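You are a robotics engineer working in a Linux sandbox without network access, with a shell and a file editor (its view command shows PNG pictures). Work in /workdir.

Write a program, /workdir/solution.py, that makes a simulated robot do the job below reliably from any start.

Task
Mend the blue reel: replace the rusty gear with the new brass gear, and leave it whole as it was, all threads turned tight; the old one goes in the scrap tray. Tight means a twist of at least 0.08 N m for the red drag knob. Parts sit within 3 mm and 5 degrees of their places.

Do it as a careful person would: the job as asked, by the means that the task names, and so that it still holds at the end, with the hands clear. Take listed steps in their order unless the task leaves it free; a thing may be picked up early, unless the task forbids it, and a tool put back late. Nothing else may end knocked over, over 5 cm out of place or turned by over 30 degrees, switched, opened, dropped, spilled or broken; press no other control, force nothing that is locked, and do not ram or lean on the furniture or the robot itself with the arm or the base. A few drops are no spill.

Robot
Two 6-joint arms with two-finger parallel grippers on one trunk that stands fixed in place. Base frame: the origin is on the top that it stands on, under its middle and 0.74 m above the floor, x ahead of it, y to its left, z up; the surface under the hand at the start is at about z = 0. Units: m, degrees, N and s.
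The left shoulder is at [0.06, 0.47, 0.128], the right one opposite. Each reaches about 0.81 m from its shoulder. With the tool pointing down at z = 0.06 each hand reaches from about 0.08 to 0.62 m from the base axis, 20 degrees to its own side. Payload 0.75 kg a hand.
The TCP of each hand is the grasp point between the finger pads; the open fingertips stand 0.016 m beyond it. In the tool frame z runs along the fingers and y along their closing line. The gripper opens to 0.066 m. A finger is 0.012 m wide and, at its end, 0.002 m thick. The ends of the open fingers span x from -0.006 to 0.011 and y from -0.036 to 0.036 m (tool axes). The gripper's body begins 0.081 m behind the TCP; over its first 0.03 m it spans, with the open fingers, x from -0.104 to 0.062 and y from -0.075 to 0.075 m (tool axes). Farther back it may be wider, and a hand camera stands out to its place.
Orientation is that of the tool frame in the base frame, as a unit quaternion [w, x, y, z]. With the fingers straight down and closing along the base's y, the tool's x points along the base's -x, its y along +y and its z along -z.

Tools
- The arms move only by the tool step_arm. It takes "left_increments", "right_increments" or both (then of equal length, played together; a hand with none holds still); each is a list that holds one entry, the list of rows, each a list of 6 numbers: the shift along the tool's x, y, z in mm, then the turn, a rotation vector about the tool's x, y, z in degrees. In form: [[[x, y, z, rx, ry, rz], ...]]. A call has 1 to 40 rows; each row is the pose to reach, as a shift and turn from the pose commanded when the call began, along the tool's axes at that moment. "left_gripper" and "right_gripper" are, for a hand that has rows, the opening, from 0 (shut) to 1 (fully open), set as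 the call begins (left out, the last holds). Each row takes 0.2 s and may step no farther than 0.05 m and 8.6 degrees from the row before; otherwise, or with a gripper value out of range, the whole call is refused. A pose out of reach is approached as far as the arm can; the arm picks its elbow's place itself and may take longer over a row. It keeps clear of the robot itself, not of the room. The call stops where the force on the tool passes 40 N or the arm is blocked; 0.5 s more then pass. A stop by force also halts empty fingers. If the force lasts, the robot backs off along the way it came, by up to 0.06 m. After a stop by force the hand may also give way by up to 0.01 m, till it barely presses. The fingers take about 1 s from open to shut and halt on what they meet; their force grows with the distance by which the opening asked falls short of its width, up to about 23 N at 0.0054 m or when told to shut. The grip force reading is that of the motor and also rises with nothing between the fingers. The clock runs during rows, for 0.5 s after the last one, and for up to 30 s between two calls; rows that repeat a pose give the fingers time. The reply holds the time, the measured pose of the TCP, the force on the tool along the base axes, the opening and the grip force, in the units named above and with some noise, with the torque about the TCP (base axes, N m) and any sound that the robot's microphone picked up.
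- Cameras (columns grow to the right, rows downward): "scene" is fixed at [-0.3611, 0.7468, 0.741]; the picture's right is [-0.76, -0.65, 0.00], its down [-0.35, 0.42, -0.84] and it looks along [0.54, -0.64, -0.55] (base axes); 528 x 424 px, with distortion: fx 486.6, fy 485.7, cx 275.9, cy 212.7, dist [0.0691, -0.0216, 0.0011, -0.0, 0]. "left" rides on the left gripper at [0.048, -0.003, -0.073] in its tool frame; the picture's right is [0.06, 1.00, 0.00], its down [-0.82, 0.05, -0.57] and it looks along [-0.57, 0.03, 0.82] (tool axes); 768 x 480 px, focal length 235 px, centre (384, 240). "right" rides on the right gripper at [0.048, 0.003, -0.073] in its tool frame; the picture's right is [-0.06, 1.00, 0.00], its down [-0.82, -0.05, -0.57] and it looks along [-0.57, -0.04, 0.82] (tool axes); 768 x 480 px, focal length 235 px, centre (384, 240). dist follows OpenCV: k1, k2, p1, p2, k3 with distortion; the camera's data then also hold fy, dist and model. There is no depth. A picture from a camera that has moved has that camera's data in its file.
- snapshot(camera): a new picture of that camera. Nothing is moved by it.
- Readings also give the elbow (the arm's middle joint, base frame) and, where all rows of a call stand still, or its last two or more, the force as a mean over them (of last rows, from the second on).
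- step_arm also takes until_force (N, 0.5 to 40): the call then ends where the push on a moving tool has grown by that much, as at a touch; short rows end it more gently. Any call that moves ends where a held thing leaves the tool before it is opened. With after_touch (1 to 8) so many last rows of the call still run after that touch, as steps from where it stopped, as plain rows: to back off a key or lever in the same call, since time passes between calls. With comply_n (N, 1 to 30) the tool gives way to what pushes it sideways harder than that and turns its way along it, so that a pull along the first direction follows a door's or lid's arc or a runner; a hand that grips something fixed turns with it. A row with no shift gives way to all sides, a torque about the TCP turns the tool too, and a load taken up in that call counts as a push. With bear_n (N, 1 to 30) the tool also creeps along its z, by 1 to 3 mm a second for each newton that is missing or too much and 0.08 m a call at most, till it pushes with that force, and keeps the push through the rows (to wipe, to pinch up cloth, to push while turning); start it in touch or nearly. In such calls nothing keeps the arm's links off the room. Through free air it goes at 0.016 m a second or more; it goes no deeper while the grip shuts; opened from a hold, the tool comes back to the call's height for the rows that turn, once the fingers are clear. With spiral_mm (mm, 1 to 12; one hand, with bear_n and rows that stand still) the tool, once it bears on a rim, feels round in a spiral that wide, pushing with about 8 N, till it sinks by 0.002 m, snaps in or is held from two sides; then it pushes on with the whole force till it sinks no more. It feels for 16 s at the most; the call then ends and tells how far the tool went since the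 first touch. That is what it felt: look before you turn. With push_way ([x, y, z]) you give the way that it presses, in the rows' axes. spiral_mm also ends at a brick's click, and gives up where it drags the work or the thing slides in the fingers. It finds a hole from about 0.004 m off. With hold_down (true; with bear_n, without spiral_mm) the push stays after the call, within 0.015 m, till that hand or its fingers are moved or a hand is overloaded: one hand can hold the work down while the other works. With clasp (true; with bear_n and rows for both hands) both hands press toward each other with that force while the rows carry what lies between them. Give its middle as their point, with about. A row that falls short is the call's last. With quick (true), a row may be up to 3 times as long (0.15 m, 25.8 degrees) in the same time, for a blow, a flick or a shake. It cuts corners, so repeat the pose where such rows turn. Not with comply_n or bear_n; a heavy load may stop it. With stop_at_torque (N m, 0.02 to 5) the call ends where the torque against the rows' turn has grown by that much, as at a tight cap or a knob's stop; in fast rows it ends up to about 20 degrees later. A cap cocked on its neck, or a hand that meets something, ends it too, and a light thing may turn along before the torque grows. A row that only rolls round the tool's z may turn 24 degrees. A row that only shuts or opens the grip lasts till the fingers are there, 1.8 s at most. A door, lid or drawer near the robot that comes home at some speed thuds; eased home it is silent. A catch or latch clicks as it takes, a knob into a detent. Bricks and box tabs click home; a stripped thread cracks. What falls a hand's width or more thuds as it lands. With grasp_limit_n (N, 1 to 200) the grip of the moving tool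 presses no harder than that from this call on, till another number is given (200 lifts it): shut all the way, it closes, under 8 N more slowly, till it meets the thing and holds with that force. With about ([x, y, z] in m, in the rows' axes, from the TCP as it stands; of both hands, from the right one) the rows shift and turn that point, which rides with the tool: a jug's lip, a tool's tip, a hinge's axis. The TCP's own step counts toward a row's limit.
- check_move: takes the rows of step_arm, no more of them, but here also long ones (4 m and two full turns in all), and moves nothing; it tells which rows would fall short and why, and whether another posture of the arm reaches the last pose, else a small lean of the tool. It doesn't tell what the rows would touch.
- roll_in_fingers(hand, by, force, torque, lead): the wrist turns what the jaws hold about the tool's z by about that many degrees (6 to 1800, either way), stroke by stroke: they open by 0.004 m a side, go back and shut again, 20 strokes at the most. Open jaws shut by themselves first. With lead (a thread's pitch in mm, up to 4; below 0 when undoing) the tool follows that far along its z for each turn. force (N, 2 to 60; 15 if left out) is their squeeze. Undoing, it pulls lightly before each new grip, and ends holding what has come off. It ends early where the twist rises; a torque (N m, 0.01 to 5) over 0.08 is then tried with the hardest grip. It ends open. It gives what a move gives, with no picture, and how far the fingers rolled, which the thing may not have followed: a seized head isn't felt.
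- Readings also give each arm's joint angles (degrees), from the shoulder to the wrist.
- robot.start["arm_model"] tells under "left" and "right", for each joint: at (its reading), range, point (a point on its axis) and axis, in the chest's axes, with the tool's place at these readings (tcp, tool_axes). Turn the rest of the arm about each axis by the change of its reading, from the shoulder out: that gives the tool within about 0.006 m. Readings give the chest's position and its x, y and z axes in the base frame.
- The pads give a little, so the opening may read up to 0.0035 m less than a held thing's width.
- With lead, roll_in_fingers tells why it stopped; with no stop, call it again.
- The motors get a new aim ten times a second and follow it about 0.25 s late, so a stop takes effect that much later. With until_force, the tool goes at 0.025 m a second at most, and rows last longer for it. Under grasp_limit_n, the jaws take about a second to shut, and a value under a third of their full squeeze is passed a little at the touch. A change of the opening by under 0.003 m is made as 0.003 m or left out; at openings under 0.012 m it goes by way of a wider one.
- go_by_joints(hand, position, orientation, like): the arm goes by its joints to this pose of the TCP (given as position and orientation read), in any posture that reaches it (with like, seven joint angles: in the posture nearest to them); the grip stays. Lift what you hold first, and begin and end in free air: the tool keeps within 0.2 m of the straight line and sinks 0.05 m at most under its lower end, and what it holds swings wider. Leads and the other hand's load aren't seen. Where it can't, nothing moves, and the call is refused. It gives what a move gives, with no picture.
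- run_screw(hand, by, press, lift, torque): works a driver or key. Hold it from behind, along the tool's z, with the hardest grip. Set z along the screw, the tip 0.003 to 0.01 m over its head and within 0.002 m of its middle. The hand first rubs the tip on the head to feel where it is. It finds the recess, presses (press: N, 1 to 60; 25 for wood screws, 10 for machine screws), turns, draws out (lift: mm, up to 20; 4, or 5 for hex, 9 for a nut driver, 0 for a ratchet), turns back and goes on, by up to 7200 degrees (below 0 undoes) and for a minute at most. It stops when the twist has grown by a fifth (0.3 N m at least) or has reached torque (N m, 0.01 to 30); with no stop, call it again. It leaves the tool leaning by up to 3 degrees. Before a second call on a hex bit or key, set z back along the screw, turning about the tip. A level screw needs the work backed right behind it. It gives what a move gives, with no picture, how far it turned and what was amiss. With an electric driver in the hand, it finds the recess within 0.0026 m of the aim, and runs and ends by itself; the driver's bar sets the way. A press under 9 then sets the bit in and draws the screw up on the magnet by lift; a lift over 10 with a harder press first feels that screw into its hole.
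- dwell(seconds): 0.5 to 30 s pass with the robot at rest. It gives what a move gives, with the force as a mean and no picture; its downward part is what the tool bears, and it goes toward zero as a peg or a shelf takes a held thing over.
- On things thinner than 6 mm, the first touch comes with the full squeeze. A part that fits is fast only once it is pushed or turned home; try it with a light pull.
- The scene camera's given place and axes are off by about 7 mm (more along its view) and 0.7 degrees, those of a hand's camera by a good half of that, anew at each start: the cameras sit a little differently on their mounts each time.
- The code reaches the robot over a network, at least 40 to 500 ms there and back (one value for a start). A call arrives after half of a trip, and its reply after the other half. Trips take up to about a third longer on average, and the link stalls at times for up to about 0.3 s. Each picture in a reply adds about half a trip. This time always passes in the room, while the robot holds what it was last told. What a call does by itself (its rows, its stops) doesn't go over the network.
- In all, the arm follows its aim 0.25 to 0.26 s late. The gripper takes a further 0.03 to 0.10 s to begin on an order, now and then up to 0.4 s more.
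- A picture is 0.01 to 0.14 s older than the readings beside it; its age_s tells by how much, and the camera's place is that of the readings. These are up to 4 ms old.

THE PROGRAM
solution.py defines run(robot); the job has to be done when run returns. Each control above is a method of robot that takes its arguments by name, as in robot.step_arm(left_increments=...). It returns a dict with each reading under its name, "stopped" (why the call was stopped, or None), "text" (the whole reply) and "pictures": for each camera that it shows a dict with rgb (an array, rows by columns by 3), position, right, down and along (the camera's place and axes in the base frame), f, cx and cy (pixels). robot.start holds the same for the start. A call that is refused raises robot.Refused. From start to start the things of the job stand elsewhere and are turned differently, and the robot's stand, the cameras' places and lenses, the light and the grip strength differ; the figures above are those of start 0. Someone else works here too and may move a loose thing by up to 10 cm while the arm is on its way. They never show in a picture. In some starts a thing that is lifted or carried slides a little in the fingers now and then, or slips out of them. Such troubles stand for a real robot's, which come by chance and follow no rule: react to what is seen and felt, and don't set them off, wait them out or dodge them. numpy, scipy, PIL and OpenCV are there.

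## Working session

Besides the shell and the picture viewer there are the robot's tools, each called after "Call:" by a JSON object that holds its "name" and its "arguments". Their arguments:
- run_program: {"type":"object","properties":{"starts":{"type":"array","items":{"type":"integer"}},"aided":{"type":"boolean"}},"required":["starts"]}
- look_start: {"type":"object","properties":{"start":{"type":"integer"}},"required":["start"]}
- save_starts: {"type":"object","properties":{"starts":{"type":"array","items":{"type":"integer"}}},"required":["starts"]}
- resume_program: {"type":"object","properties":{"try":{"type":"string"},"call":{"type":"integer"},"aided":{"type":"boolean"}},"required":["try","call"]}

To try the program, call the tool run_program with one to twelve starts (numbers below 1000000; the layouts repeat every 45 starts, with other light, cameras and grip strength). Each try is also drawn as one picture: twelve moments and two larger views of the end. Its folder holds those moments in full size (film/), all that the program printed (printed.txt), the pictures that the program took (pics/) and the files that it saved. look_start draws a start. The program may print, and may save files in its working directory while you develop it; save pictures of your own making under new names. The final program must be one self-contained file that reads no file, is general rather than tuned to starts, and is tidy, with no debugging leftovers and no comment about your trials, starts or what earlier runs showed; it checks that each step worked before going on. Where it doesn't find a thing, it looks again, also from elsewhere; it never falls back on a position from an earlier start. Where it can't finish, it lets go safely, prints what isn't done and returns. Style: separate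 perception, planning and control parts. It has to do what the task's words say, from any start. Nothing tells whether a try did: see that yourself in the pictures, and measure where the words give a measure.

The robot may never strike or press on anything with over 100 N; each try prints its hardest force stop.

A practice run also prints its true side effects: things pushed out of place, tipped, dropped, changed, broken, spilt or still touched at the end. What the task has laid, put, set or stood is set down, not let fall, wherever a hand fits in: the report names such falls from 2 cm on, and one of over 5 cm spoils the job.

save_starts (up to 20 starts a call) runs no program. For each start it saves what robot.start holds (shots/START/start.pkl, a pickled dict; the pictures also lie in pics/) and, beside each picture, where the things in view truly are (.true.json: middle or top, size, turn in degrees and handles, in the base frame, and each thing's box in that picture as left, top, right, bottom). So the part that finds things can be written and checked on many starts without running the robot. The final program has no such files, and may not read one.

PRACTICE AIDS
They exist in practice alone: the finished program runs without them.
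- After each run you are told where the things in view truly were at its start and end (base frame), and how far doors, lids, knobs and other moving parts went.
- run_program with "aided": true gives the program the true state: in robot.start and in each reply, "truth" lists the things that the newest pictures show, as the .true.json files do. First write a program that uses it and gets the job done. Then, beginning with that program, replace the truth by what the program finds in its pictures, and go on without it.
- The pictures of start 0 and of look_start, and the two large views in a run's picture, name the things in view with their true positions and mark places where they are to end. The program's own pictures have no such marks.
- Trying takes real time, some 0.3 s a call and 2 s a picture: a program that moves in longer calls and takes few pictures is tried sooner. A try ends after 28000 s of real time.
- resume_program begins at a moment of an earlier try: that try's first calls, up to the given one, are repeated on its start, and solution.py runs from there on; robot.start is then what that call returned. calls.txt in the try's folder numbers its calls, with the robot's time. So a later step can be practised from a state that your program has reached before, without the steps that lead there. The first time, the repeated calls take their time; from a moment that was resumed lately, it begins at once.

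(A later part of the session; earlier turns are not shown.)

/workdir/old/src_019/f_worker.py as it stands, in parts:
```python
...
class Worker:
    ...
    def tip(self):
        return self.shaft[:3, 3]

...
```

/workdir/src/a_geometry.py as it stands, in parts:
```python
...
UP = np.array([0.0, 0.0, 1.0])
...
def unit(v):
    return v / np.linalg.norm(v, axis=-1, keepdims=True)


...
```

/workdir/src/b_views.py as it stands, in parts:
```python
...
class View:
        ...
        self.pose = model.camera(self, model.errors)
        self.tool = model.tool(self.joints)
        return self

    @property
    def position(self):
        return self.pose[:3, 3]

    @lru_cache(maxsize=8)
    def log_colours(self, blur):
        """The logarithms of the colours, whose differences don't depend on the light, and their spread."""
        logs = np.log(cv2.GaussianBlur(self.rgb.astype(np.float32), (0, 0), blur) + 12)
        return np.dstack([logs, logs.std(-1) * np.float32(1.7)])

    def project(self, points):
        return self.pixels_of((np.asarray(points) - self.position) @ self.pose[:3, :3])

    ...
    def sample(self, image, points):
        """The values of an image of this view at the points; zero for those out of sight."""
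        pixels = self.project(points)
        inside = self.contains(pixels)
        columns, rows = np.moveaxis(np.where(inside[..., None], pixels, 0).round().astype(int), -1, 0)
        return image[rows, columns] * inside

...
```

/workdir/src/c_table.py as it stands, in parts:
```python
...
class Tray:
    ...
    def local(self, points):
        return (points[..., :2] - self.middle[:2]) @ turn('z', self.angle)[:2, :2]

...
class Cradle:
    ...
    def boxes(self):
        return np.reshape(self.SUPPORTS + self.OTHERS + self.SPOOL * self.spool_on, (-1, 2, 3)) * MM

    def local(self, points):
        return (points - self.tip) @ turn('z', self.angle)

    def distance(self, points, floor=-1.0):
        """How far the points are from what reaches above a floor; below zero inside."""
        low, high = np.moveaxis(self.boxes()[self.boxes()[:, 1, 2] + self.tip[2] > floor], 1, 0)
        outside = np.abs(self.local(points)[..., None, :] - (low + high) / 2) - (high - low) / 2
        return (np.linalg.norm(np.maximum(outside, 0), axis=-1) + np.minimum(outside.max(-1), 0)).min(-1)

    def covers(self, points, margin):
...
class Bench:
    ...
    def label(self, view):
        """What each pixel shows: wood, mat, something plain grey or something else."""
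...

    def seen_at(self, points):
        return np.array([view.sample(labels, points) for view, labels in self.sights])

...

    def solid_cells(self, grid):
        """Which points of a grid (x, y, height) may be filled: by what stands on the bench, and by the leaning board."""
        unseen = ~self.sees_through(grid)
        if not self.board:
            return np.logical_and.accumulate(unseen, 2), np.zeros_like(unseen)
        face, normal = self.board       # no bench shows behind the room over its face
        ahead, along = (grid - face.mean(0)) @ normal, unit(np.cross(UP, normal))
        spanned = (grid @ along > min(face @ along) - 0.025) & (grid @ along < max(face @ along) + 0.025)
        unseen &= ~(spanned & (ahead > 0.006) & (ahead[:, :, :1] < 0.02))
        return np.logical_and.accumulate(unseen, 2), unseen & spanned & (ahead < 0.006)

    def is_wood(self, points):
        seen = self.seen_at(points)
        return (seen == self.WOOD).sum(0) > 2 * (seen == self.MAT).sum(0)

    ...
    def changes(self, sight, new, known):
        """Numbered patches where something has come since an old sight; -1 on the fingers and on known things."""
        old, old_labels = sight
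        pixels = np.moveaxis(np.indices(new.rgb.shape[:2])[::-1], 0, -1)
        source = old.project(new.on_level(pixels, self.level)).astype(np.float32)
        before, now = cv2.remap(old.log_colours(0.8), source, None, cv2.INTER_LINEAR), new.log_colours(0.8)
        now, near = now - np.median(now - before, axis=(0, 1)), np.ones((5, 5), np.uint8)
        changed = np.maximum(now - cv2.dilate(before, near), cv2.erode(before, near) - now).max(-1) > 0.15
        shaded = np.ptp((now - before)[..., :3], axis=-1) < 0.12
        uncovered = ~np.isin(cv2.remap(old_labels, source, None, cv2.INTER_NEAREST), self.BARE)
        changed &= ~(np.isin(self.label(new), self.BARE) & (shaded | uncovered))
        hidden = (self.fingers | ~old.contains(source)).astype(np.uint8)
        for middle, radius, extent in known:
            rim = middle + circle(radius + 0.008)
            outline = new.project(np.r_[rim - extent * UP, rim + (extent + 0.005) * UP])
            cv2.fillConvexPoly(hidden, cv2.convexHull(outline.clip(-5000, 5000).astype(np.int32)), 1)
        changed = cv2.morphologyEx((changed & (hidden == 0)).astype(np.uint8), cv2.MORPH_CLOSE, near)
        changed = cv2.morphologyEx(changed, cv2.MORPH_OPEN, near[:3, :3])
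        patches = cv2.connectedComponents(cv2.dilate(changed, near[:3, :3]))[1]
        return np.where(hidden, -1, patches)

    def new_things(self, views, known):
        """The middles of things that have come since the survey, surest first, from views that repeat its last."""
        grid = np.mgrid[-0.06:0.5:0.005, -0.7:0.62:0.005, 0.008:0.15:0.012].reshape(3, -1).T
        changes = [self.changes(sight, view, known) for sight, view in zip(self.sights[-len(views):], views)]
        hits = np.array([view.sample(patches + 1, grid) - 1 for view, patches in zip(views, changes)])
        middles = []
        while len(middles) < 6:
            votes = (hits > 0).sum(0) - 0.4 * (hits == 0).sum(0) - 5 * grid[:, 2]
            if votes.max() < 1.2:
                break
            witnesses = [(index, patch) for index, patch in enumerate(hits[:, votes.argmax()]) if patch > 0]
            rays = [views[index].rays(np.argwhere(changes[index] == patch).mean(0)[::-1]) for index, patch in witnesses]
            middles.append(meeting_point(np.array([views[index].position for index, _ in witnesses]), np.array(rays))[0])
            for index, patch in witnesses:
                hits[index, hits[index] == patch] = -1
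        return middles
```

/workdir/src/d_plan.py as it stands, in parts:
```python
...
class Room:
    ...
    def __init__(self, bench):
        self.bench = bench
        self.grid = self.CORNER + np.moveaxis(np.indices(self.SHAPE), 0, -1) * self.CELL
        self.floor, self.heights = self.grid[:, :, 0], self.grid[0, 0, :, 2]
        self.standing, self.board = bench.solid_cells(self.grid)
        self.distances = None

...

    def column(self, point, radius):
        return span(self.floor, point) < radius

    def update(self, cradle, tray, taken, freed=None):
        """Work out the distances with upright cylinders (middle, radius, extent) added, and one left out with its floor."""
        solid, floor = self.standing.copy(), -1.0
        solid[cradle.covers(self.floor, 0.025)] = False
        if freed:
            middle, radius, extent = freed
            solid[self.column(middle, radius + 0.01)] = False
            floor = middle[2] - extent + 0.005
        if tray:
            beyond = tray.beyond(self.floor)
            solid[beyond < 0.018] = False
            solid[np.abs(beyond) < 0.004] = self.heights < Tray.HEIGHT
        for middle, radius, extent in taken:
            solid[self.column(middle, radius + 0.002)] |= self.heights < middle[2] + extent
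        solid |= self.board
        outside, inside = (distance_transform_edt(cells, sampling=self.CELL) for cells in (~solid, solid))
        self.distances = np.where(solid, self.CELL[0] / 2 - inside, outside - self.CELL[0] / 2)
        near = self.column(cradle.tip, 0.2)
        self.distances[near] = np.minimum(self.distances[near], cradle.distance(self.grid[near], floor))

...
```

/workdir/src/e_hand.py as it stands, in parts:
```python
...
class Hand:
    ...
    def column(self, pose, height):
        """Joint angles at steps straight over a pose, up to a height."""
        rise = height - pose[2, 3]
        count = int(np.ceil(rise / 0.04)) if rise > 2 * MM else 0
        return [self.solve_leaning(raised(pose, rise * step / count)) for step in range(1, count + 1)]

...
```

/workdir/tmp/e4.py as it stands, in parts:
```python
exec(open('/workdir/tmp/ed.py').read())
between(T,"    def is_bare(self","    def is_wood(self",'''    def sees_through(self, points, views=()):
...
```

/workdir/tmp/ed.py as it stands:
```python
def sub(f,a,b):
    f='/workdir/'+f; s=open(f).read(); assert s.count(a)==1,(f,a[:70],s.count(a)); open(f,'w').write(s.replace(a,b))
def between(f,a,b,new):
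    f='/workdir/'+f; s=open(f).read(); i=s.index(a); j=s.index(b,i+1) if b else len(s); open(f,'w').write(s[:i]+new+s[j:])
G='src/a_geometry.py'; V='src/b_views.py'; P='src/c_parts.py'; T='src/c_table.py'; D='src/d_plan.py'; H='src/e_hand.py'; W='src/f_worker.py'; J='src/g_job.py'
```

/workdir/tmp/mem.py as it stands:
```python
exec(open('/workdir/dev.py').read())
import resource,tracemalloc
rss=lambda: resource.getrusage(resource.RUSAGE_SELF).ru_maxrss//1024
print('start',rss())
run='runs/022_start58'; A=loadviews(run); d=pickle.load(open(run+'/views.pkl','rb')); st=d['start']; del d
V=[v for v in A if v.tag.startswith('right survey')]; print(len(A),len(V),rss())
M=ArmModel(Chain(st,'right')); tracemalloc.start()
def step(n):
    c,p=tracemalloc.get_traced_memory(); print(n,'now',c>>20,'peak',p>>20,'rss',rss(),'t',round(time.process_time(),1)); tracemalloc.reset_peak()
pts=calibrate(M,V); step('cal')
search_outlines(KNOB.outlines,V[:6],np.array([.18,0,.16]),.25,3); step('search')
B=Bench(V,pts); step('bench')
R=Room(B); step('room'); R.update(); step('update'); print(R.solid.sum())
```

Call:
{"name": "run_program", "arguments": {"starts": [102,103,104,105,106,107,108,109,110,111,112,113]}}

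```text
start 102: the program did not end by itself; ended at 461 s after 205 calls; force stops 0; side effects: none; picture: runs/030_start102/film.png
truly, at the start (base frame, m): brass gear middle [0.196, 0.314, 0.008], turned -126.0 degrees; gold spool middle [0.155, -0.05, 0.133], turned -90.0 degrees; red drag knob middle [0.155, -0.05, 0.169], turned -90.0 degrees; surf scrap top [0.145, -0.269, 0.004], turned -113.0 degrees; leaflet middle [0.457, -0.191, 0.133], turned -88.0 degrees; blue reel middle [0.169, -0.029, 0.091], turned -90.0 degrees; reel cradle middle [0.155, -0.05, 0.02], turned -90.0 degrees; scrap tray middle [0.145, -0.269, 0.011], turned -113.0 degrees; service mat middle [0.151, 0.215, 0.002], turned -97.0 degrees
truly, at the end (base frame, m): brass gear middle [0.196, 0.314, 0.008], turned -126.0 degrees; spool bearing middle [0.05, -0.206, 0.004], turned -92.0 degrees; gold spool middle [0.277, -0.305, 0.026], turned -122.0 degrees; red drag knob middle [0.276, -0.21, 0.01], turned 23.0 degrees; rusty gear middle [0.141, -0.268, 0.01], turned -168.0 degrees; surf scrap top [0.145, -0.269, 0.004], turned -113.0 degrees; blue reel middle [0.168, -0.029, 0.091], turned -89.0 degrees; reel cradle middle [0.155, -0.05, 0.02], turned -90.0 degrees; scrap tray middle [0.145, -0.269, 0.011], turned -113.0 degrees; service mat middle [0.151, 0.215, 0.002], turned -97.0 degrees; leaflet middle [0.457, -0.191, 0.133], turned -88.0 degrees

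start 103: the program ran to its end; ended at 865 s after 473 calls; force stops 0; side effects: none; picture: runs/030_start103/film.png
truly, at the start (base frame, m): brass gear middle [0.071, 0.332, 0.006], turned -59.0 degrees; gold spool middle [0.155, -0.05, 0.133], turned -90.0 degrees; red drag knob middle [0.155, -0.05, 0.169], turned -90.0 degrees; surf scrap top [0.129, -0.238, 0.004], turned -100.0 degrees; leaflet middle [0.448, -0.184, 0.133], turned -94.0 degrees; blue reel middle [0.169, -0.029, 0.091], turned -90.0 degrees; reel cradle middle [0.155, -0.05, 0.02], turned -90.0 degrees; scrap tray middle [0.129, -0.238, 0.011], turned -100.0 degrees; service mat middle [0.125, 0.19, 0.002], turned -90.0 degrees
truly, at the end (base frame, m): brass gear middle [0.155, -0.05, 0.116], turned -48.0 degrees; spool bearing middle [0.155, -0.05, 0.125], turned -91.0 degrees; gold spool middle [0.155, -0.05, 0.133], turned -92.0 degrees; red drag knob middle [0.155, -0.05, 0.169], turned -36.0 degrees; rusty gear middle [0.126, -0.239, 0.01], turned -144.0 degrees; surf scrap top [0.129, -0.238, 0.004], turned -100.0 degrees; scrap tray middle [0.129, -0.238, 0.011], turned -100.0 degrees; service mat middle [0.125, 0.19, 0.002], turned -90.0 degrees; leaflet middle [0.448, -0.184, 0.133], turned -94.0 degrees; blue reel middle [0.169, -0.03, 0.091], turned -91.0 degrees; reel cradle middle [0.155, -0.05, 0.02], turned -90.0 degrees
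The reel is mended.

start 104: the program ran to its end; ended at 945 s after 428 calls; force stops 0; side effects: none; picture: runs/030_start104/film.png
truly, at the start (base frame, m): brass gear middle [0.048, 0.184, 0.01], turned -50.0 degrees; gold spool middle [0.155, -0.05, 0.133], turned -90.0 degrees; red drag knob middle [0.155, -0.05, 0.169], turned -90.0 degrees; surf scrap top [0.086, -0.267, 0.004], turned -126.0 degrees; leaflet middle [0.447, -0.179, 0.133], turned -74.0 degrees; scrap tray middle [0.086, -0.267, 0.011], turned -126.0 degrees; blue reel middle [0.169, -0.029, 0.091], turned -90.0 degrees; reel cradle middle [0.155, -0.05, 0.02], turned -90.0 degrees
truly, at the end (base frame, m): brass gear middle [0.155, -0.05, 0.116], turned -44.0 degrees; spool bearing middle [0.156, -0.05, 0.125], turned -88.0 degrees; gold spool middle [0.156, -0.05, 0.133], turned -91.0 degrees; red drag knob middle [0.155, -0.05, 0.169], turned -40.0 degrees; rusty gear middle [0.087, -0.268, 0.01], turned -54.0 degrees; surf scrap top [0.086, -0.267, 0.004], turned -126.0 degrees; scrap tray middle [0.086, -0.267, 0.011], turned -126.0 degrees; leaflet middle [0.447, -0.179, 0.133], turned -74.0 degrees; service mat middle [0.109, 0.192, 0.002], turned -109.0 degrees; blue reel middle [0.169, -0.03, 0.091], turned -91.0 degrees; reel cradle middle [0.155, -0.05, 0.02], turned -90.0 degrees
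The reel is mended.

start 105: the program ran to its end; ended at 865 s after 444 calls; force stops 0; side effects: none; picture: runs/030_start105/film.png
truly, at the start (base frame, m): brass gear middle [0.062, 0.076, 0.006], turned 69.0 degrees; gold spool middle [0.155, -0.05, 0.133], turned -90.0 degrees; red drag knob middle [0.155, -0.05, 0.169], turned -90.0 degrees; surf scrap top [0.143, -0.242, 0.004], turned -96.0 degrees; leaflet middle [0.4, -0.173, 0.133], turned -91.0 degrees; scrap tray middle [0.143, -0.242, 0.011], turned -96.0 degrees; blue reel middle [0.169, -0.029, 0.091], turned -90.0 degrees; reel cradle middle [0.155, -0.05, 0.02], turned -90.0 degrees; service mat middle [0.12, 0.217, 0.002], turned -96.0 degrees
truly, at the end (base frame, m): brass gear middle [0.155, -0.05, 0.116], turned 79.0 degrees; spool bearing middle [0.155, -0.05, 0.125], turned -89.0 degrees; gold spool middle [0.155, -0.05, 0.133], turned -92.0 degrees; red drag knob middle [0.155, -0.05, 0.169], turned 20.0 degrees; rusty gear middle [0.144, -0.245, 0.01], turned -138.0 degrees; surf scrap top [0.143, -0.242, 0.004], turned -96.0 degrees; scrap tray middle [0.143, -0.242, 0.011], turned -96.0 degrees; leaflet middle [0.4, -0.173, 0.133], turned -91.0 degrees; service mat middle [0.12, 0.217, 0.002], turned -96.0 degrees; blue reel middle [0.169, -0.03, 0.091], turned -91.0 degrees; reel cradle middle [0.155, -0.05, 0.02], turned -90.0 degrees
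The reel is mended.

start 106: the program ran to its end; ended at 850 s after 472 calls; force stops 0; side effects: none; picture: runs/030_start106/film.png
truly, at the start (base frame, m): brass gear middle [0.236, 0.118, 0.006], turned 82.0 degrees; gold spool middle [0.155, -0.05, 0.133], turned -90.0 degrees; red drag knob middle [0.155, -0.05, 0.169], turned -90.0 degrees; surf scrap top [0.144, -0.233, 0.004], turned -115.0 degrees; leaflet middle [0.446, -0.187, 0.133], turned -91.0 degrees; scrap tray middle [0.144, -0.233, 0.011], turned -115.0 degrees; blue reel middle [0.169, -0.029, 0.091], turned -90.0 degrees
truly, at the end (base frame, m): brass gear middle [0.155, -0.05, 0.116], turned 65.0 degrees; spool bearing middle [0.155, -0.05, 0.125], turned -49.0 degrees; gold spool middle [0.155, -0.05, 0.133], turned -91.0 degrees; red drag knob middle [0.155, -0.05, 0.169], turned 24.0 degrees; rusty gear middle [0.141, -0.233, 0.01], turned -166.0 degrees; surf scrap top [0.144, -0.233, 0.004], turned -115.0 degrees; scrap tray middle [0.144, -0.233, 0.011], turned -115.0 degrees; leaflet middle [0.446, -0.187, 0.133], turned -91.0 degrees; service mat middle [0.102, 0.196, 0.002], turned -100.0 degrees; blue reel middle [0.169, -0.03, 0.091], turned -91.0 degrees; reel cradle middle [0.155, -0.05, 0.02], turned -90.0 degrees
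Trouble: the right arm was stopped: stopped in row 3 (right hand): the held thing left the tool; the commanded pose is now the measured one.
The reel is mended.

start 107: the program ran to its end; ended at 884 s after 453 calls; force stops 0; side effects: none; picture: runs/030_start107/film.png
truly, at the start (base frame, m): brass gear middle [0.151, 0.115, 0.01], turned 41.0 degrees; gold spool middle [0.155, -0.05, 0.133], turned -90.0 degrees; red drag knob middle [0.155, -0.05, 0.169], turned -90.0 degrees; surf scrap top [0.088, -0.224, 0.004], turned -125.0 degrees; leaflet middle [0.45, -0.241, 0.133], turned -92.0 degrees; scrap tray middle [0.088, -0.224, 0.011], turned -125.0 degrees; blue reel middle [0.169, -0.029, 0.091], turned -90.0 degrees; reel cradle middle [0.155, -0.05, 0.02], turned -90.0 degrees
truly, at the end (base frame, m): brass gear middle [0.155, -0.049, 0.116], turned -46.0 degrees; spool bearing middle [0.155, -0.049, 0.125], turned 131.0 degrees; gold spool middle [0.155, -0.05, 0.133], turned 108.0 degrees; red drag knob middle [0.155, -0.05, 0.169], turned 53.0 degrees; rusty gear middle [0.089, -0.224, 0.01], turned -34.0 degrees; surf scrap top [0.088, -0.224, 0.004], turned -125.0 degrees; leaflet middle [0.45, -0.241, 0.133], turned -92.0 degrees; scrap tray middle [0.088, -0.224, 0.011], turned -125.0 degrees; service mat middle [0.094, 0.187, 0.002], turned -103.0 degrees; blue reel middle [0.169, -0.029, 0.091], turned -91.0 degrees; reel cradle middle [0.155, -0.05, 0.02], turned -90.0 degrees
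The reel is mended.

start 108: the program ran to its end; ended at 1150 s after 599 calls; force stops 0; side effects: none; picture: runs/030_start108/film.png
truly, at the start (base frame, m): brass gear middle [0.085, 0.086, 0.009], turned 105.0 degrees; gold spool middle [0.155, -0.05, 0.133], turned -90.0 degrees; red drag knob middle [0.155, -0.05, 0.169], turned -90.0 degrees; leaflet middle [0.467, -0.206, 0.133], turned -83.0 degrees; scrap tray middle [0.127, -0.286, 0.011], turned -105.0 degrees; blue reel middle [0.169, -0.029, 0.091], turned -90.0 degrees; reel cradle middle [0.155, -0.05, 0.02], turned -90.0 degrees
truly, at the end (base frame, m): brass gear middle [0.155, -0.05, 0.116], turned 157.0 degrees; spool bearing middle [0.155, -0.05, 0.125], turned -127.0 degrees; gold spool middle [0.155, -0.05, 0.133], turned -92.0 degrees; red drag knob middle [0.155, -0.05, 0.169], turned 14.0 degrees; rusty gear middle [0.127, -0.287, 0.01], turned -31.0 degrees; surf scrap top [0.127, -0.286, 0.004], turned -105.0 degrees; scrap tray middle [0.127, -0.286, 0.011], turned -105.0 degrees; service mat middle [0.128, 0.184, 0.002], turned -98.0 degrees; leaflet middle [0.467, -0.206, 0.133], turned -83.0 degrees; blue reel middle [0.169, -0.03, 0.091], turned -91.0 degrees; reel cradle middle [0.155, -0.05, 0.02], turned -90.0 degrees
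Trouble: the right arm was stopped: stopped in row 21 (right hand): the held thing left the tool; the commanded pose is now the measured one.
Trouble: the fingers do not hold the bearing.
The reel is mended.

start 109: the program ran to its end; ended at 2936 s after 957 calls; force stops 0; side effects: none; picture: runs/030_start109/film.png
truly, at the start (base frame, m): brass gear middle [0.231, 0.336, 0.008], turned 28.0 degrees; gold spool middle [0.155, 0.0, 0.133], turned -90.0 degrees; red drag knob middle [0.155, 0.0, 0.169], turned -90.0 degrees; surf scrap top [0.149, -0.168, 0.004], turned -90.0 degrees; leaflet middle [0.44, -0.137, 0.133], turned -95.0 degrees; blue reel middle [0.168, 0.021, 0.091], turned -90.0 degrees; reel cradle middle [0.155, 0.0, 0.02], turned -90.0 degrees; scrap tray middle [0.149, -0.168, 0.011], turned -90.0 degrees; service mat middle [0.138, 0.264, 0.002], turned -90.0 degrees
truly, at the end (base frame, m): brass gear middle [0.155, 0.0, 0.116], turned -18.0 degrees; spool bearing middle [0.113, -0.067, 0.021], turned -179.0 degrees; gold spool middle [0.229, -0.304, 0.026], turned -123.0 degrees; red drag knob middle [0.267, -0.161, 0.01], turned 32.0 degrees; rusty gear middle [0.15, -0.168, 0.01], turned -144.0 degrees; surf scrap top [0.149, -0.168, 0.004], turned -90.0 degrees; service mat middle [0.142, 0.268, 0.002], turned -90.0 degrees; scrap tray middle [0.149, -0.168, 0.011], turned -90.0 degrees; leaflet middle [0.44, -0.137, 0.133], turned -95.0 degrees; blue reel middle [0.169, 0.021, 0.091], turned -90.0 degrees
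Trouble: the right arm was stopped: stopped in row 20 (right hand): the held thing left the tool; the commanded pose is now the measured one.
Trouble: the bearing is not to be seen.
Trouble: the bearing is not to be seen.
Trouble: the bearing is not to be seen.
Not done: put the reel together with the brass gear; turn the drag knob tight.

start 110: the program ran to its end; ended at 1089 s after 518 calls; force stops 0; side effects: none; picture: runs/030_start110/film.png
truly, at the start (base frame, m): brass gear middle [0.264, 0.114, 0.006], turned 10.0 degrees; gold spool middle [0.155, -0.05, 0.133], turned -90.0 degrees; red drag knob middle [0.155, -0.05, 0.169], turned -90.0 degrees; surf scrap top [0.145, -0.257, 0.004], turned -69.0 degrees; leaflet middle [0.41, -0.217, 0.133], turned -106.0 degrees; scrap tray middle [0.145, -0.257, 0.011], turned -69.0 degrees; blue reel middle [0.169, -0.029, 0.091], turned -90.0 degrees; white bulk line middle [0.68, -0.505, 0.038], turned -85.0 degrees
truly, at the end (base frame, m): brass gear middle [0.155, -0.05, 0.116], turned -27.0 degrees; spool bearing middle [0.155, -0.05, 0.125], turned -92.0 degrees; gold spool middle [0.156, -0.05, 0.133], turned -91.0 degrees; red drag knob middle [0.155, -0.05, 0.169], turned -43.0 degrees; rusty gear middle [0.145, -0.259, 0.01], turned -118.0 degrees; surf scrap top [0.145, -0.257, 0.004], turned -69.0 degrees; leaflet middle [0.41, -0.217, 0.133], turned -106.0 degrees; scrap tray middle [0.145, -0.257, 0.011], turned -69.0 degrees; service mat middle [0.09, 0.219, 0.002], turned -90.0 degrees; blue reel middle [0.169, -0.03, 0.091], turned -91.0 degrees; reel cradle middle [0.155, -0.05, 0.02], turned -90.0 degrees
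Trouble: the fingers do not hold the brass gear.
The reel is mended.

start 111: the program ran to its end; ended at 754 s after 416 calls; force stops 0; side effects: none; picture: runs/030_start111/film.png
truly, at the start (base frame, m): brass gear middle [0.332, 0.088, 0.006], turned 1.0 degrees; gold spool middle [0.155, -0.05, 0.133], turned -90.0 degrees; red drag knob middle [0.155, -0.05, 0.169], turned -90.0 degrees; surf scrap top [0.161, -0.24, 0.004], turned -87.0 degrees; leaflet middle [0.4, -0.201, 0.133], turned -100.0 degrees; scrap tray middle [0.161, -0.24, 0.011], turned -87.0 degrees; blue reel middle [0.169, -0.029, 0.091], turned -90.0 degrees; reel cradle middle [0.155, -0.05, 0.02], turned -90.0 degrees
truly, at the end (base frame, m): brass gear middle [0.155, -0.05, 0.116], turned -25.0 degrees; spool bearing middle [0.155, -0.05, 0.125], turned -89.0 degrees; gold spool middle [0.155, -0.05, 0.133], turned -90.0 degrees; red drag knob middle [0.155, -0.05, 0.169], turned 23.0 degrees; rusty gear middle [0.161, -0.242, 0.01], turned -140.0 degrees; surf scrap top [0.161, -0.24, 0.004], turned -87.0 degrees; leaflet middle [0.4, -0.201, 0.133], turned -100.0 degrees; scrap tray middle [0.161, -0.24, 0.011], turned -87.0 degrees; service mat middle [0.116, 0.188, 0.002], turned -112.0 degrees; blue reel middle [0.169, -0.03, 0.091], turned -91.0 degrees; reel cradle middle [0.155, -0.05, 0.02], turned -90.0 degrees
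The reel is mended.

start 112: the program ran to its end; ended at 805 s after 459 calls; force stops 0; side effects: none; picture: runs/030_start112/film.png
truly, at the start (base frame, m): brass gear middle [0.14, 0.337, 0.01], turned 173.0 degrees; gold spool middle [0.155, 0.0, 0.133], turned -90.0 degrees; red drag knob middle [0.155, 0.0, 0.169], turned -90.0 degrees; surf scrap top [0.157, -0.195, 0.004], turned -118.0 degrees; leaflet middle [0.399, -0.171, 0.133], turned -92.0 degrees; blue reel middle [0.169, 0.021, 0.091], turned -90.0 degrees; reel cradle middle [0.155, 0.0, 0.02], turned -90.0 degrees; scrap tray middle [0.157, -0.195, 0.011], turned -118.0 degrees; service mat middle [0.152, 0.266, 0.002], turned -76.0 degrees
truly, at the end (base frame, m): brass gear middle [0.155, 0.0, 0.116], turned 154.0 degrees; gold spool middle [0.155, 0.0, 0.133], turned -91.0 degrees; red drag knob middle [0.155, 0.0, 0.169], turned -37.0 degrees; rusty gear middle [0.154, -0.195, 0.01], turned -26.0 degrees; surf scrap top [0.157, -0.195, 0.004], turned -118.0 degrees; service mat middle [0.152, 0.266, 0.002], turned -76.0 degrees; leaflet middle [0.399, -0.171, 0.133], turned -92.0 degrees; scrap tray middle [0.157, -0.195, 0.011], turned -118.0 degrees; blue reel middle [0.169, 0.02, 0.091], turned -91.0 degrees
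The reel is mended.

start 113: the program ran to its end; ended at 1152 s after 500 calls; force stops 0; side effects: none; picture: runs/030_start113/film.png
truly, at the start (base frame, m): brass gear middle [0.158, 0.137, 0.01], turned -125.0 degrees; gold spool middle [0.155, -0.05, 0.133], turned -90.0 degrees; red drag knob middle [0.155, -0.05, 0.169], turned -90.0 degrees; surf scrap top [0.111, -0.214, 0.004], turned -80.0 degrees; leaflet middle [0.403, -0.193, 0.133], turned -89.0 degrees; blue reel middle [0.169, -0.029, 0.091], turned -90.0 degrees; scrap tray middle [0.111, -0.214, 0.011], turned -80.0 degrees; reel cradle middle [0.155, -0.05, 0.02], turned -90.0 degrees
truly, at the end (base frame, m): brass gear middle [0.155, -0.05, 0.116], turned -133.0 degrees; spool bearing middle [0.155, -0.05, 0.125], turned -59.0 degrees; gold spool middle [0.155, -0.05, 0.133], turned -92.0 degrees; red drag knob middle [0.155, -0.05, 0.169], turned -76.0 degrees; rusty gear middle [0.108, -0.213, 0.01], turned -159.0 degrees; surf scrap top [0.111, -0.214, 0.004], turned -80.0 degrees; leaflet middle [0.403, -0.193, 0.133], turned -89.0 degrees; scrap tray middle [0.111, -0.214, 0.011], turned -80.0 degrees; service mat middle [0.128, 0.207, 0.002], turned -87.0 degrees; blue reel middle [0.169, -0.03, 0.091], turned -91.0 degrees; reel cradle middle [0.155, -0.05, 0.02], turned -90.0 degrees
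Trouble: the fingers do not hold the bearing.
Trouble: the fingers do not hold the drag knob.
The reel is mended.
```

```bash
cd /workdir; ls runs/030_start102; echo; cat runs/030_start102/printed.txt | tail -20; echo; tail -8 runs/030_start102/calls.txt; ls -la --time-style=full-iso runs/030_start102/pics | tail -4; ls -lad --time-style=full-iso runs/030_start10[2-5]; free -m; df -h /workdir | tail -1
```

```text
calls.txt
film
film.png
pics
printed.txt
solution.py


198 447.0 s snapshot
199 451.8 s step_arm
200 456.6 s step_arm
201 456.9 s snapshot
202 458.7 s step_arm
203 459.0 s snapshot
204 460.6 s step_arm
205 460.9 s snapshot
-rw-r--r-- 1 agent agent    202 1970-01-01 00:00:00.000000000 +0000 241_left.json
-rw-r--r-- 1 agent agent 459773 1970-01-01 00:00:00.000000000 +0000 241_left.png
-rw-r--r-- 1 agent agent    198 1970-01-01 00:00:00.000000000 +0000 243_left.json
-rw-r--r-- 1 agent agent 466228 1970-01-01 00:00:00.000000000 +0000 243_left.png
drwxr-xr-x 4 agent agent 4096 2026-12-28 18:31:07.166292156 +0000 runs/030_start102
drwxr-xr-x 4 agent agent 4096 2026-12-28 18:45:18.222328052 +0000 runs/030_start103
drwxr-xr-x 4 agent agent 4096 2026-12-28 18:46:57.062332221 +0000 runs/030_start104
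drwxr-xr-x 4 agent agent 4096 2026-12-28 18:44:51.506326925 +0000 runs/030_start105
               total        used        free      shared  buff/cache   available
Mem:            3984         346        3681          13         160        3637
Swap:              0           0           0
/dev/vda        252G   13G   69G  16% /
```

View /workdir/runs/030_start102/film.png

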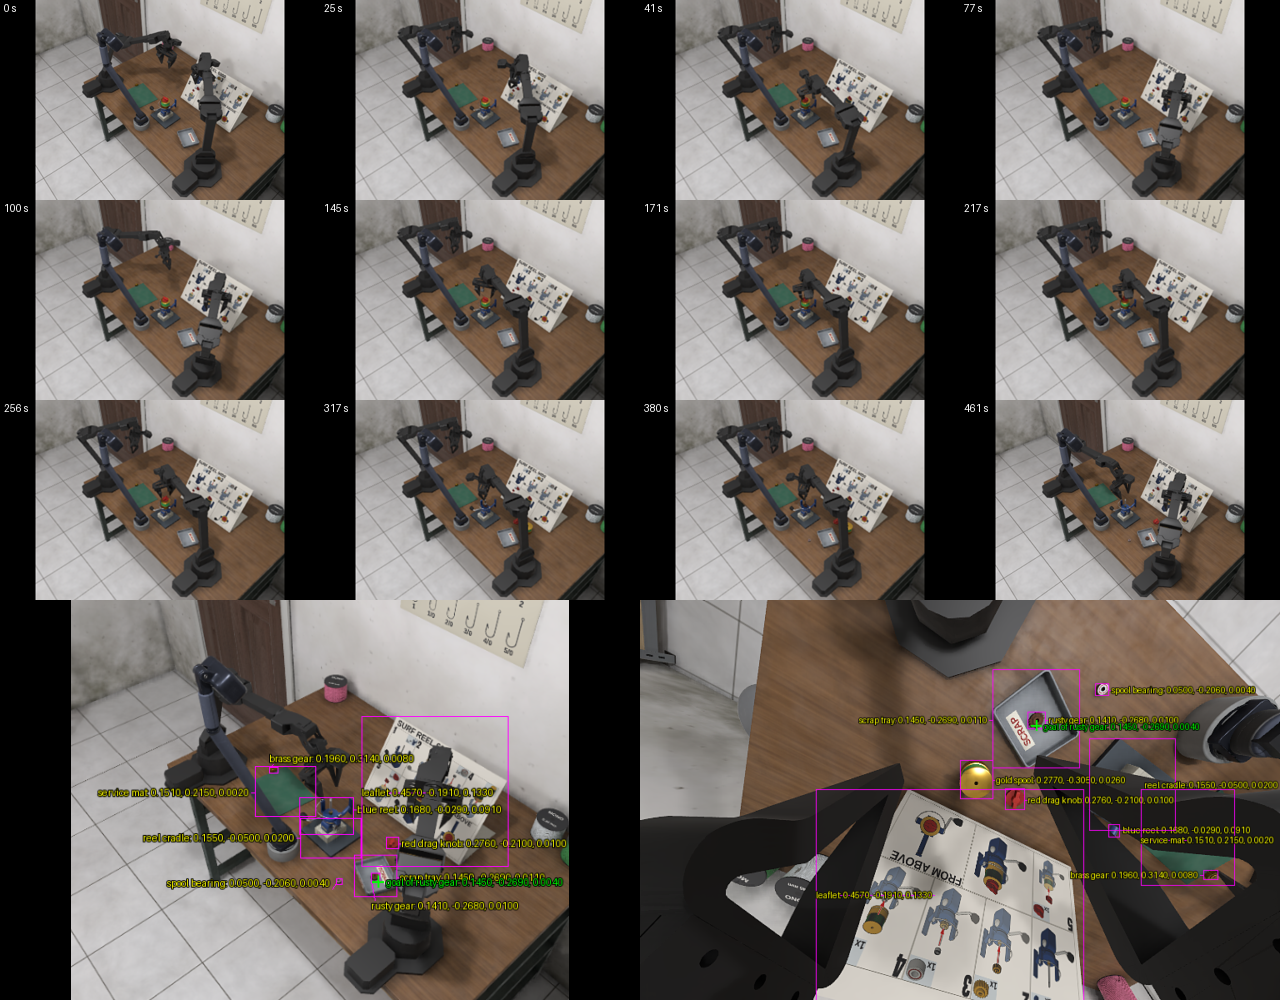

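View /workdir/runs/030_start109/film.png

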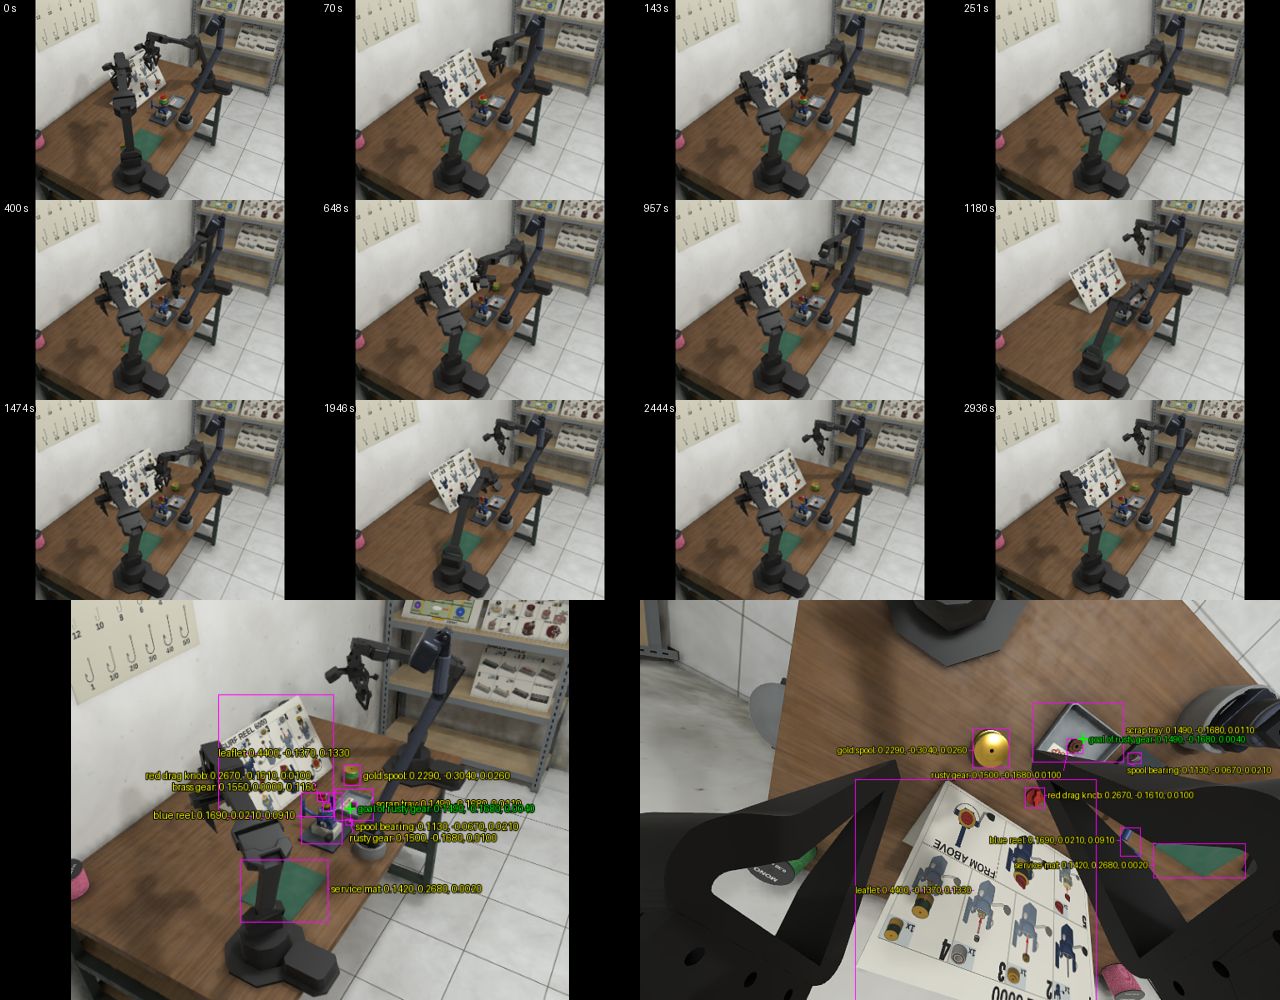

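```bash
cd /workdir; cat > tmp/x2.py <<'E'
exec(open('/workdir/tmp/ed.py').read())
sub(V,'@lru_cache(maxsize=8)','@lru_cache(maxsize=4)')
sub(T,'''        low, high = np.moveaxis(self.boxes()[self.boxes()[:, 1, 2] + self.tip[2] > floor], 1, 0)
        outside = np.abs(self.local(points)[..., None, :] - (low + high) / 2) - (high - low) / 2
        return (np.linalg.norm(np.maximum(outside, 0), axis=-1) + np.minimum(outside.max(-1), 0)).min(-1)
''','''        local, least = self.local(points), np.inf
        for low, high in self.boxes()[self.boxes()[:, 1, 2] + self.tip[2] > floor]:
            outside = np.abs(local - (low + high) / 2) - (high - low) / 2
            least = np.minimum(least, np.linalg.norm(np.maximum(outside, 0), axis=-1) + np.minimum(outside.max(-1), 0))
        return least
''')
between(T,'    def solid_cells(','    def is_wood(','''    def solid_cells(self, columns):
        """Which points in upright columns may be filled: by what stands on the bench, and by the leaning board."""
        unseen = ~self.sees_through(columns)
        if not self.board:
            return np.logical_and.accumulate(unseen, -1), np.zeros_like(unseen)
        face, normal = self.board       # no bench shows behind the room over its face
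        ahead, along = (columns - face.mean(0)) @ normal, unit(np.cross(UP, normal))
        spanned = (columns @ along > min(face @ along) - 0.025) & (columns @ along < max(face @ along) + 0.025)
        unseen &= ~(spanned & (ahead > 0.006) & (ahead[..., :1] < 0.02))
        return np.logical_and.accumulate(unseen, -1), unseen & spanned & (ahead < 0.006)

''')
sub(T,'''        hits = np.array([view.sample(patches + 1, grid) - 1 for view, patches in zip(views, changes)])
''','''        hits = np.array([np.concatenate([view.sample(patches + 1, points) - 1 for points in np.array_split(grid, 8)])
                         for view, patches in zip(views, changes)])
''')
sub(T,"return np.where(hidden, -1, patches)","return np.where(hidden, -1, patches).astype(np.int16)")
between(D,'        self.grid = self.CORNER','    def column(self, point','''        self.floor = self.CORNER + np.moveaxis(np.indices(self.SHAPE[:2] + (1,)), 0, -1)[:, :, 0] * self.CELL
        self.heights = self.CORNER[2] + np.arange(self.SHAPE[2]) * self.CELL[2]
        self.standing, self.board = np.stack([bench.solid_cells(self.over(strip)) for strip in self.floor], 1)
        self.distances = None

    def over(self, floor):
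        """The middles of the cells over points of the floor."""
        return floor[..., None, :] + (self.heights[:, None] - self.CORNER[2]) * UP

    def carve(self, views):
        """Free what further views see through, and what is over that."""
        for view in views:
            sights = [(view, self.bench.label(view))]
            self.standing &= ~np.array([self.bench.sees_through(self.over(strip), sights) for strip in self.floor])
        self.standing = np.logical_and.accumulate(self.standing, 2)

''')
between(T,'    def seen_at(','    def solid_cells(','''    def seen_at(self, points, sights=()):
        """What shows at the points in each view of the survey, or else in some further views with their labels."""
        return np.array([view.sample(labels, points) for view, labels in sights or self.sights])

    def sees_through(self, points, sights=()):
        """Whether bare bench shows behind the points."""
        return np.isin(self.seen_at(points, sights), self.BARE).any(0)

''')
sub(D,'''        outside, inside = (distance_transform_edt(cells, sampling=self.CELL) for cells in (~solid, solid))
''','''        outside, inside = (np.float32(distance_transform_edt(cells, sampling=self.CELL)) for cells in (~solid, solid))
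''')
sub(D,"np.where(solid, self.CELL[0] / 2 - inside, outside - self.CELL[0] / 2)","outside - inside + np.float32(self.CELL[0] * (solid - 0.5))")
sub(D,"cradle.distance(self.grid[near], floor))","cradle.distance(self.over(self.floor[near]), floor))")
E
python3 tmp/x2.py; python3 tmp/names.py; sed -i 's/^tracemalloc.start(); //; /^fit_any_pose(SPOOL/d' tmp/mem.py; python3 tmp/mem.py
```

```text
undefined set()
unused {None, 'run', '__init__', '_'}
attrs? set()
long [] 1989
imports      traced now    0 peak    0  rss   81 hwm   81 t 0.5
load         traced now    0 peak    0  rss  165 hwm  165 t 1.8
calibrate    traced now    0 peak    0  rss  207 hwm  234 t 8.2
search       traced now    0 peak    0  rss  190 hwm  207 t 9.2
bench        traced now    0 peak    0  rss  190 hwm  190 t 9.8
room         traced now    0 peak    0  rss  190 hwm  190 t 10.5
update       traced now    0 peak    0  rss  204 hwm  238 t 10.8
calibrate    traced now    0 peak    0  rss  217 hwm  249 t 17.1
search       traced now    0 peak    0  rss  217 hwm  217 t 18.1
bench        traced now    0 peak    0  rss  217 hwm  217 t 18.8
room         traced now    0 peak    0  rss  217 hwm  217 t 19.5
update       traced now    0 peak    0  rss  211 hwm  246 t 19.8
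tray         traced now    0 peak    0  rss  221 hwm  221 t 20.8
place        traced now    0 peak    0  rss  221 hwm  221 t 21.5
grasp        traced now    0 peak    0  rss  221 hwm  221 t 21.6
orbit        traced now    0 peak    0  rss  221 hwm  221 t 22.4
new          traced now    0 peak    0  rss  263 hwm  263 t 24.6
carve        traced now    0 peak    0  rss  209 hwm  262 t 25.0
any          traced now    0 peak    0  rss  221 hwm  221 t 42.1
reel         traced now    0 peak    0  rss  226 hwm  226 t 50.9
```

```bash
cd /workdir; cat > tmp/x3.py <<'E'
import glob,json,numpy as np
fs=sorted(glob.glob('runs/030_start109/pics/*.json'),key=lambda f:int(f.split('/')[-1].split('_')[0]))
print(len(fs),open(fs[100]).read())
t=np.array([0.113,-0.067,0.021])
for f in fs[60:170]:
    j=json.load(open(f)); p=np.array(j['position']); d=np.linalg.norm(p-t)
    if d<0.2 and p[2]<0.2: print(f.split('/')[-1],p.round(3),round(d,3),end=' | ')
E
python3 tmp/x3.py
```

```text
279 {"position": [0.2032, 0.1129, 0.1996], "right": [0.5488, -0.7904, 0.2722], "down": [-0.8213, -0.4493, 0.3515], "along": [-0.1555, -0.4164, -0.8957], "f": 235.4, "cx": 384.0, "cy": 240.0, "age_s": 0.044}
384_right.json [ 0.052 -0.198  0.121] 0.176 | 417_right.json [ 0.08  -0.139  0.143] 0.145 | 419_right.json [ 0.171 -0.174  0.099] 0.144 | 421_right.json [ 0.198 -0.089  0.194] 0.194 | 423_right.json [ 0.101 -0.057  0.193] 0.173 | 433_right.json [ 0.233 -0.011  0.156] 0.189 | 460_right.json [ 0.037 -0.108  0.144] 0.15 | 464_right.json [ 0.166 -0.13   0.141] 0.146 | 467_right.json [ 0.105 -0.192  0.118] 0.158 | 469_right.json [ 0.024 -0.175  0.101] 0.161 | 516_left.json [ 0.09  -0.132  0.194] 0.186 | 520_left.json [ 0.22  -0.117  0.17 ] 0.191 | 533_left.json [ 0.129 -0.082  0.137] 0.118 | 540_left.json [ 0.051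 -0.173  0.158] 0.184 | 553_left.json [ 0.17  -0.034  0.187] 0.178 | 584_left.json [ 0.088 -0.121  0.168] 0.158 | 631_right.json [ 0.078 -0.14   0.144] 0.147 | 633_right.json [ 0.172 -0.173  0.099] 0.144 | 635_right.json [ 0.199 -0.089  0.195] 0.196 | 637_right.json [ 0.022 -0.104  0.113] 0.134 | 
```

```bash
cd /workdir; cat > tmp/x3.py <<'E'
import glob,json,numpy as np,cv2
t=np.array([0.113,-0.067,0.021]); out=[]
for n in (417,419,421,423,460,464,467,469):
    f=f'runs/030_start109/pics/{n}_right'; j=json.load(open(f+'.json')); im=cv2.imread(f+'.png')
    d=t-j['position']; u=384+j['f']*(d@j['right'])/(d@j['along']); v=240+j['f']*(d@j['down'])/(d@j['along'])
    c=cv2.getRectSubPix(im,(160,160),(u,v)); out.append(cv2.resize(c,None,fx=2,fy=2,interpolation=cv2.INTER_CUBIC))
cv2.imwrite('tmp/a.png',np.vstack([np.hstack(out[:4]),np.hstack(out[4:])]))
E
python3 tmp/x3.py
```

```text
(no output)
```

View /workdir/tmp/a.png

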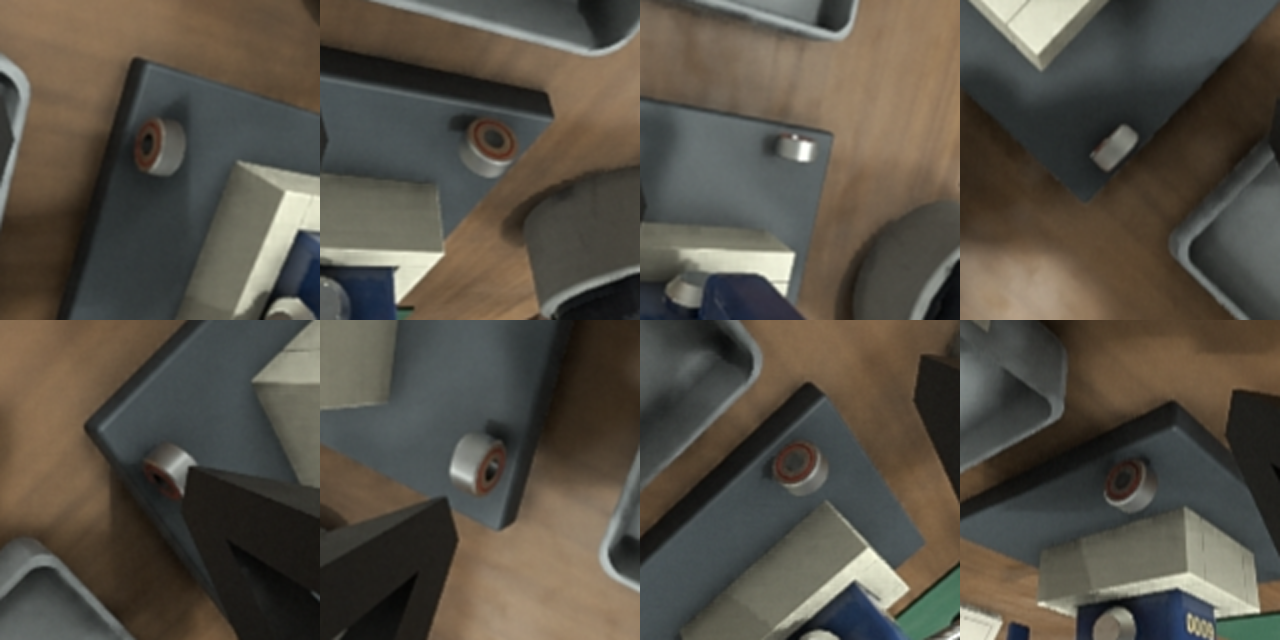

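Call:
{"name": "save_starts", "arguments": {"starts": [109]}}

```text
shots/109: start.pkl, pics/000_scene.true.json, pics/000_right.true.json, pics/000_left.true.json
```

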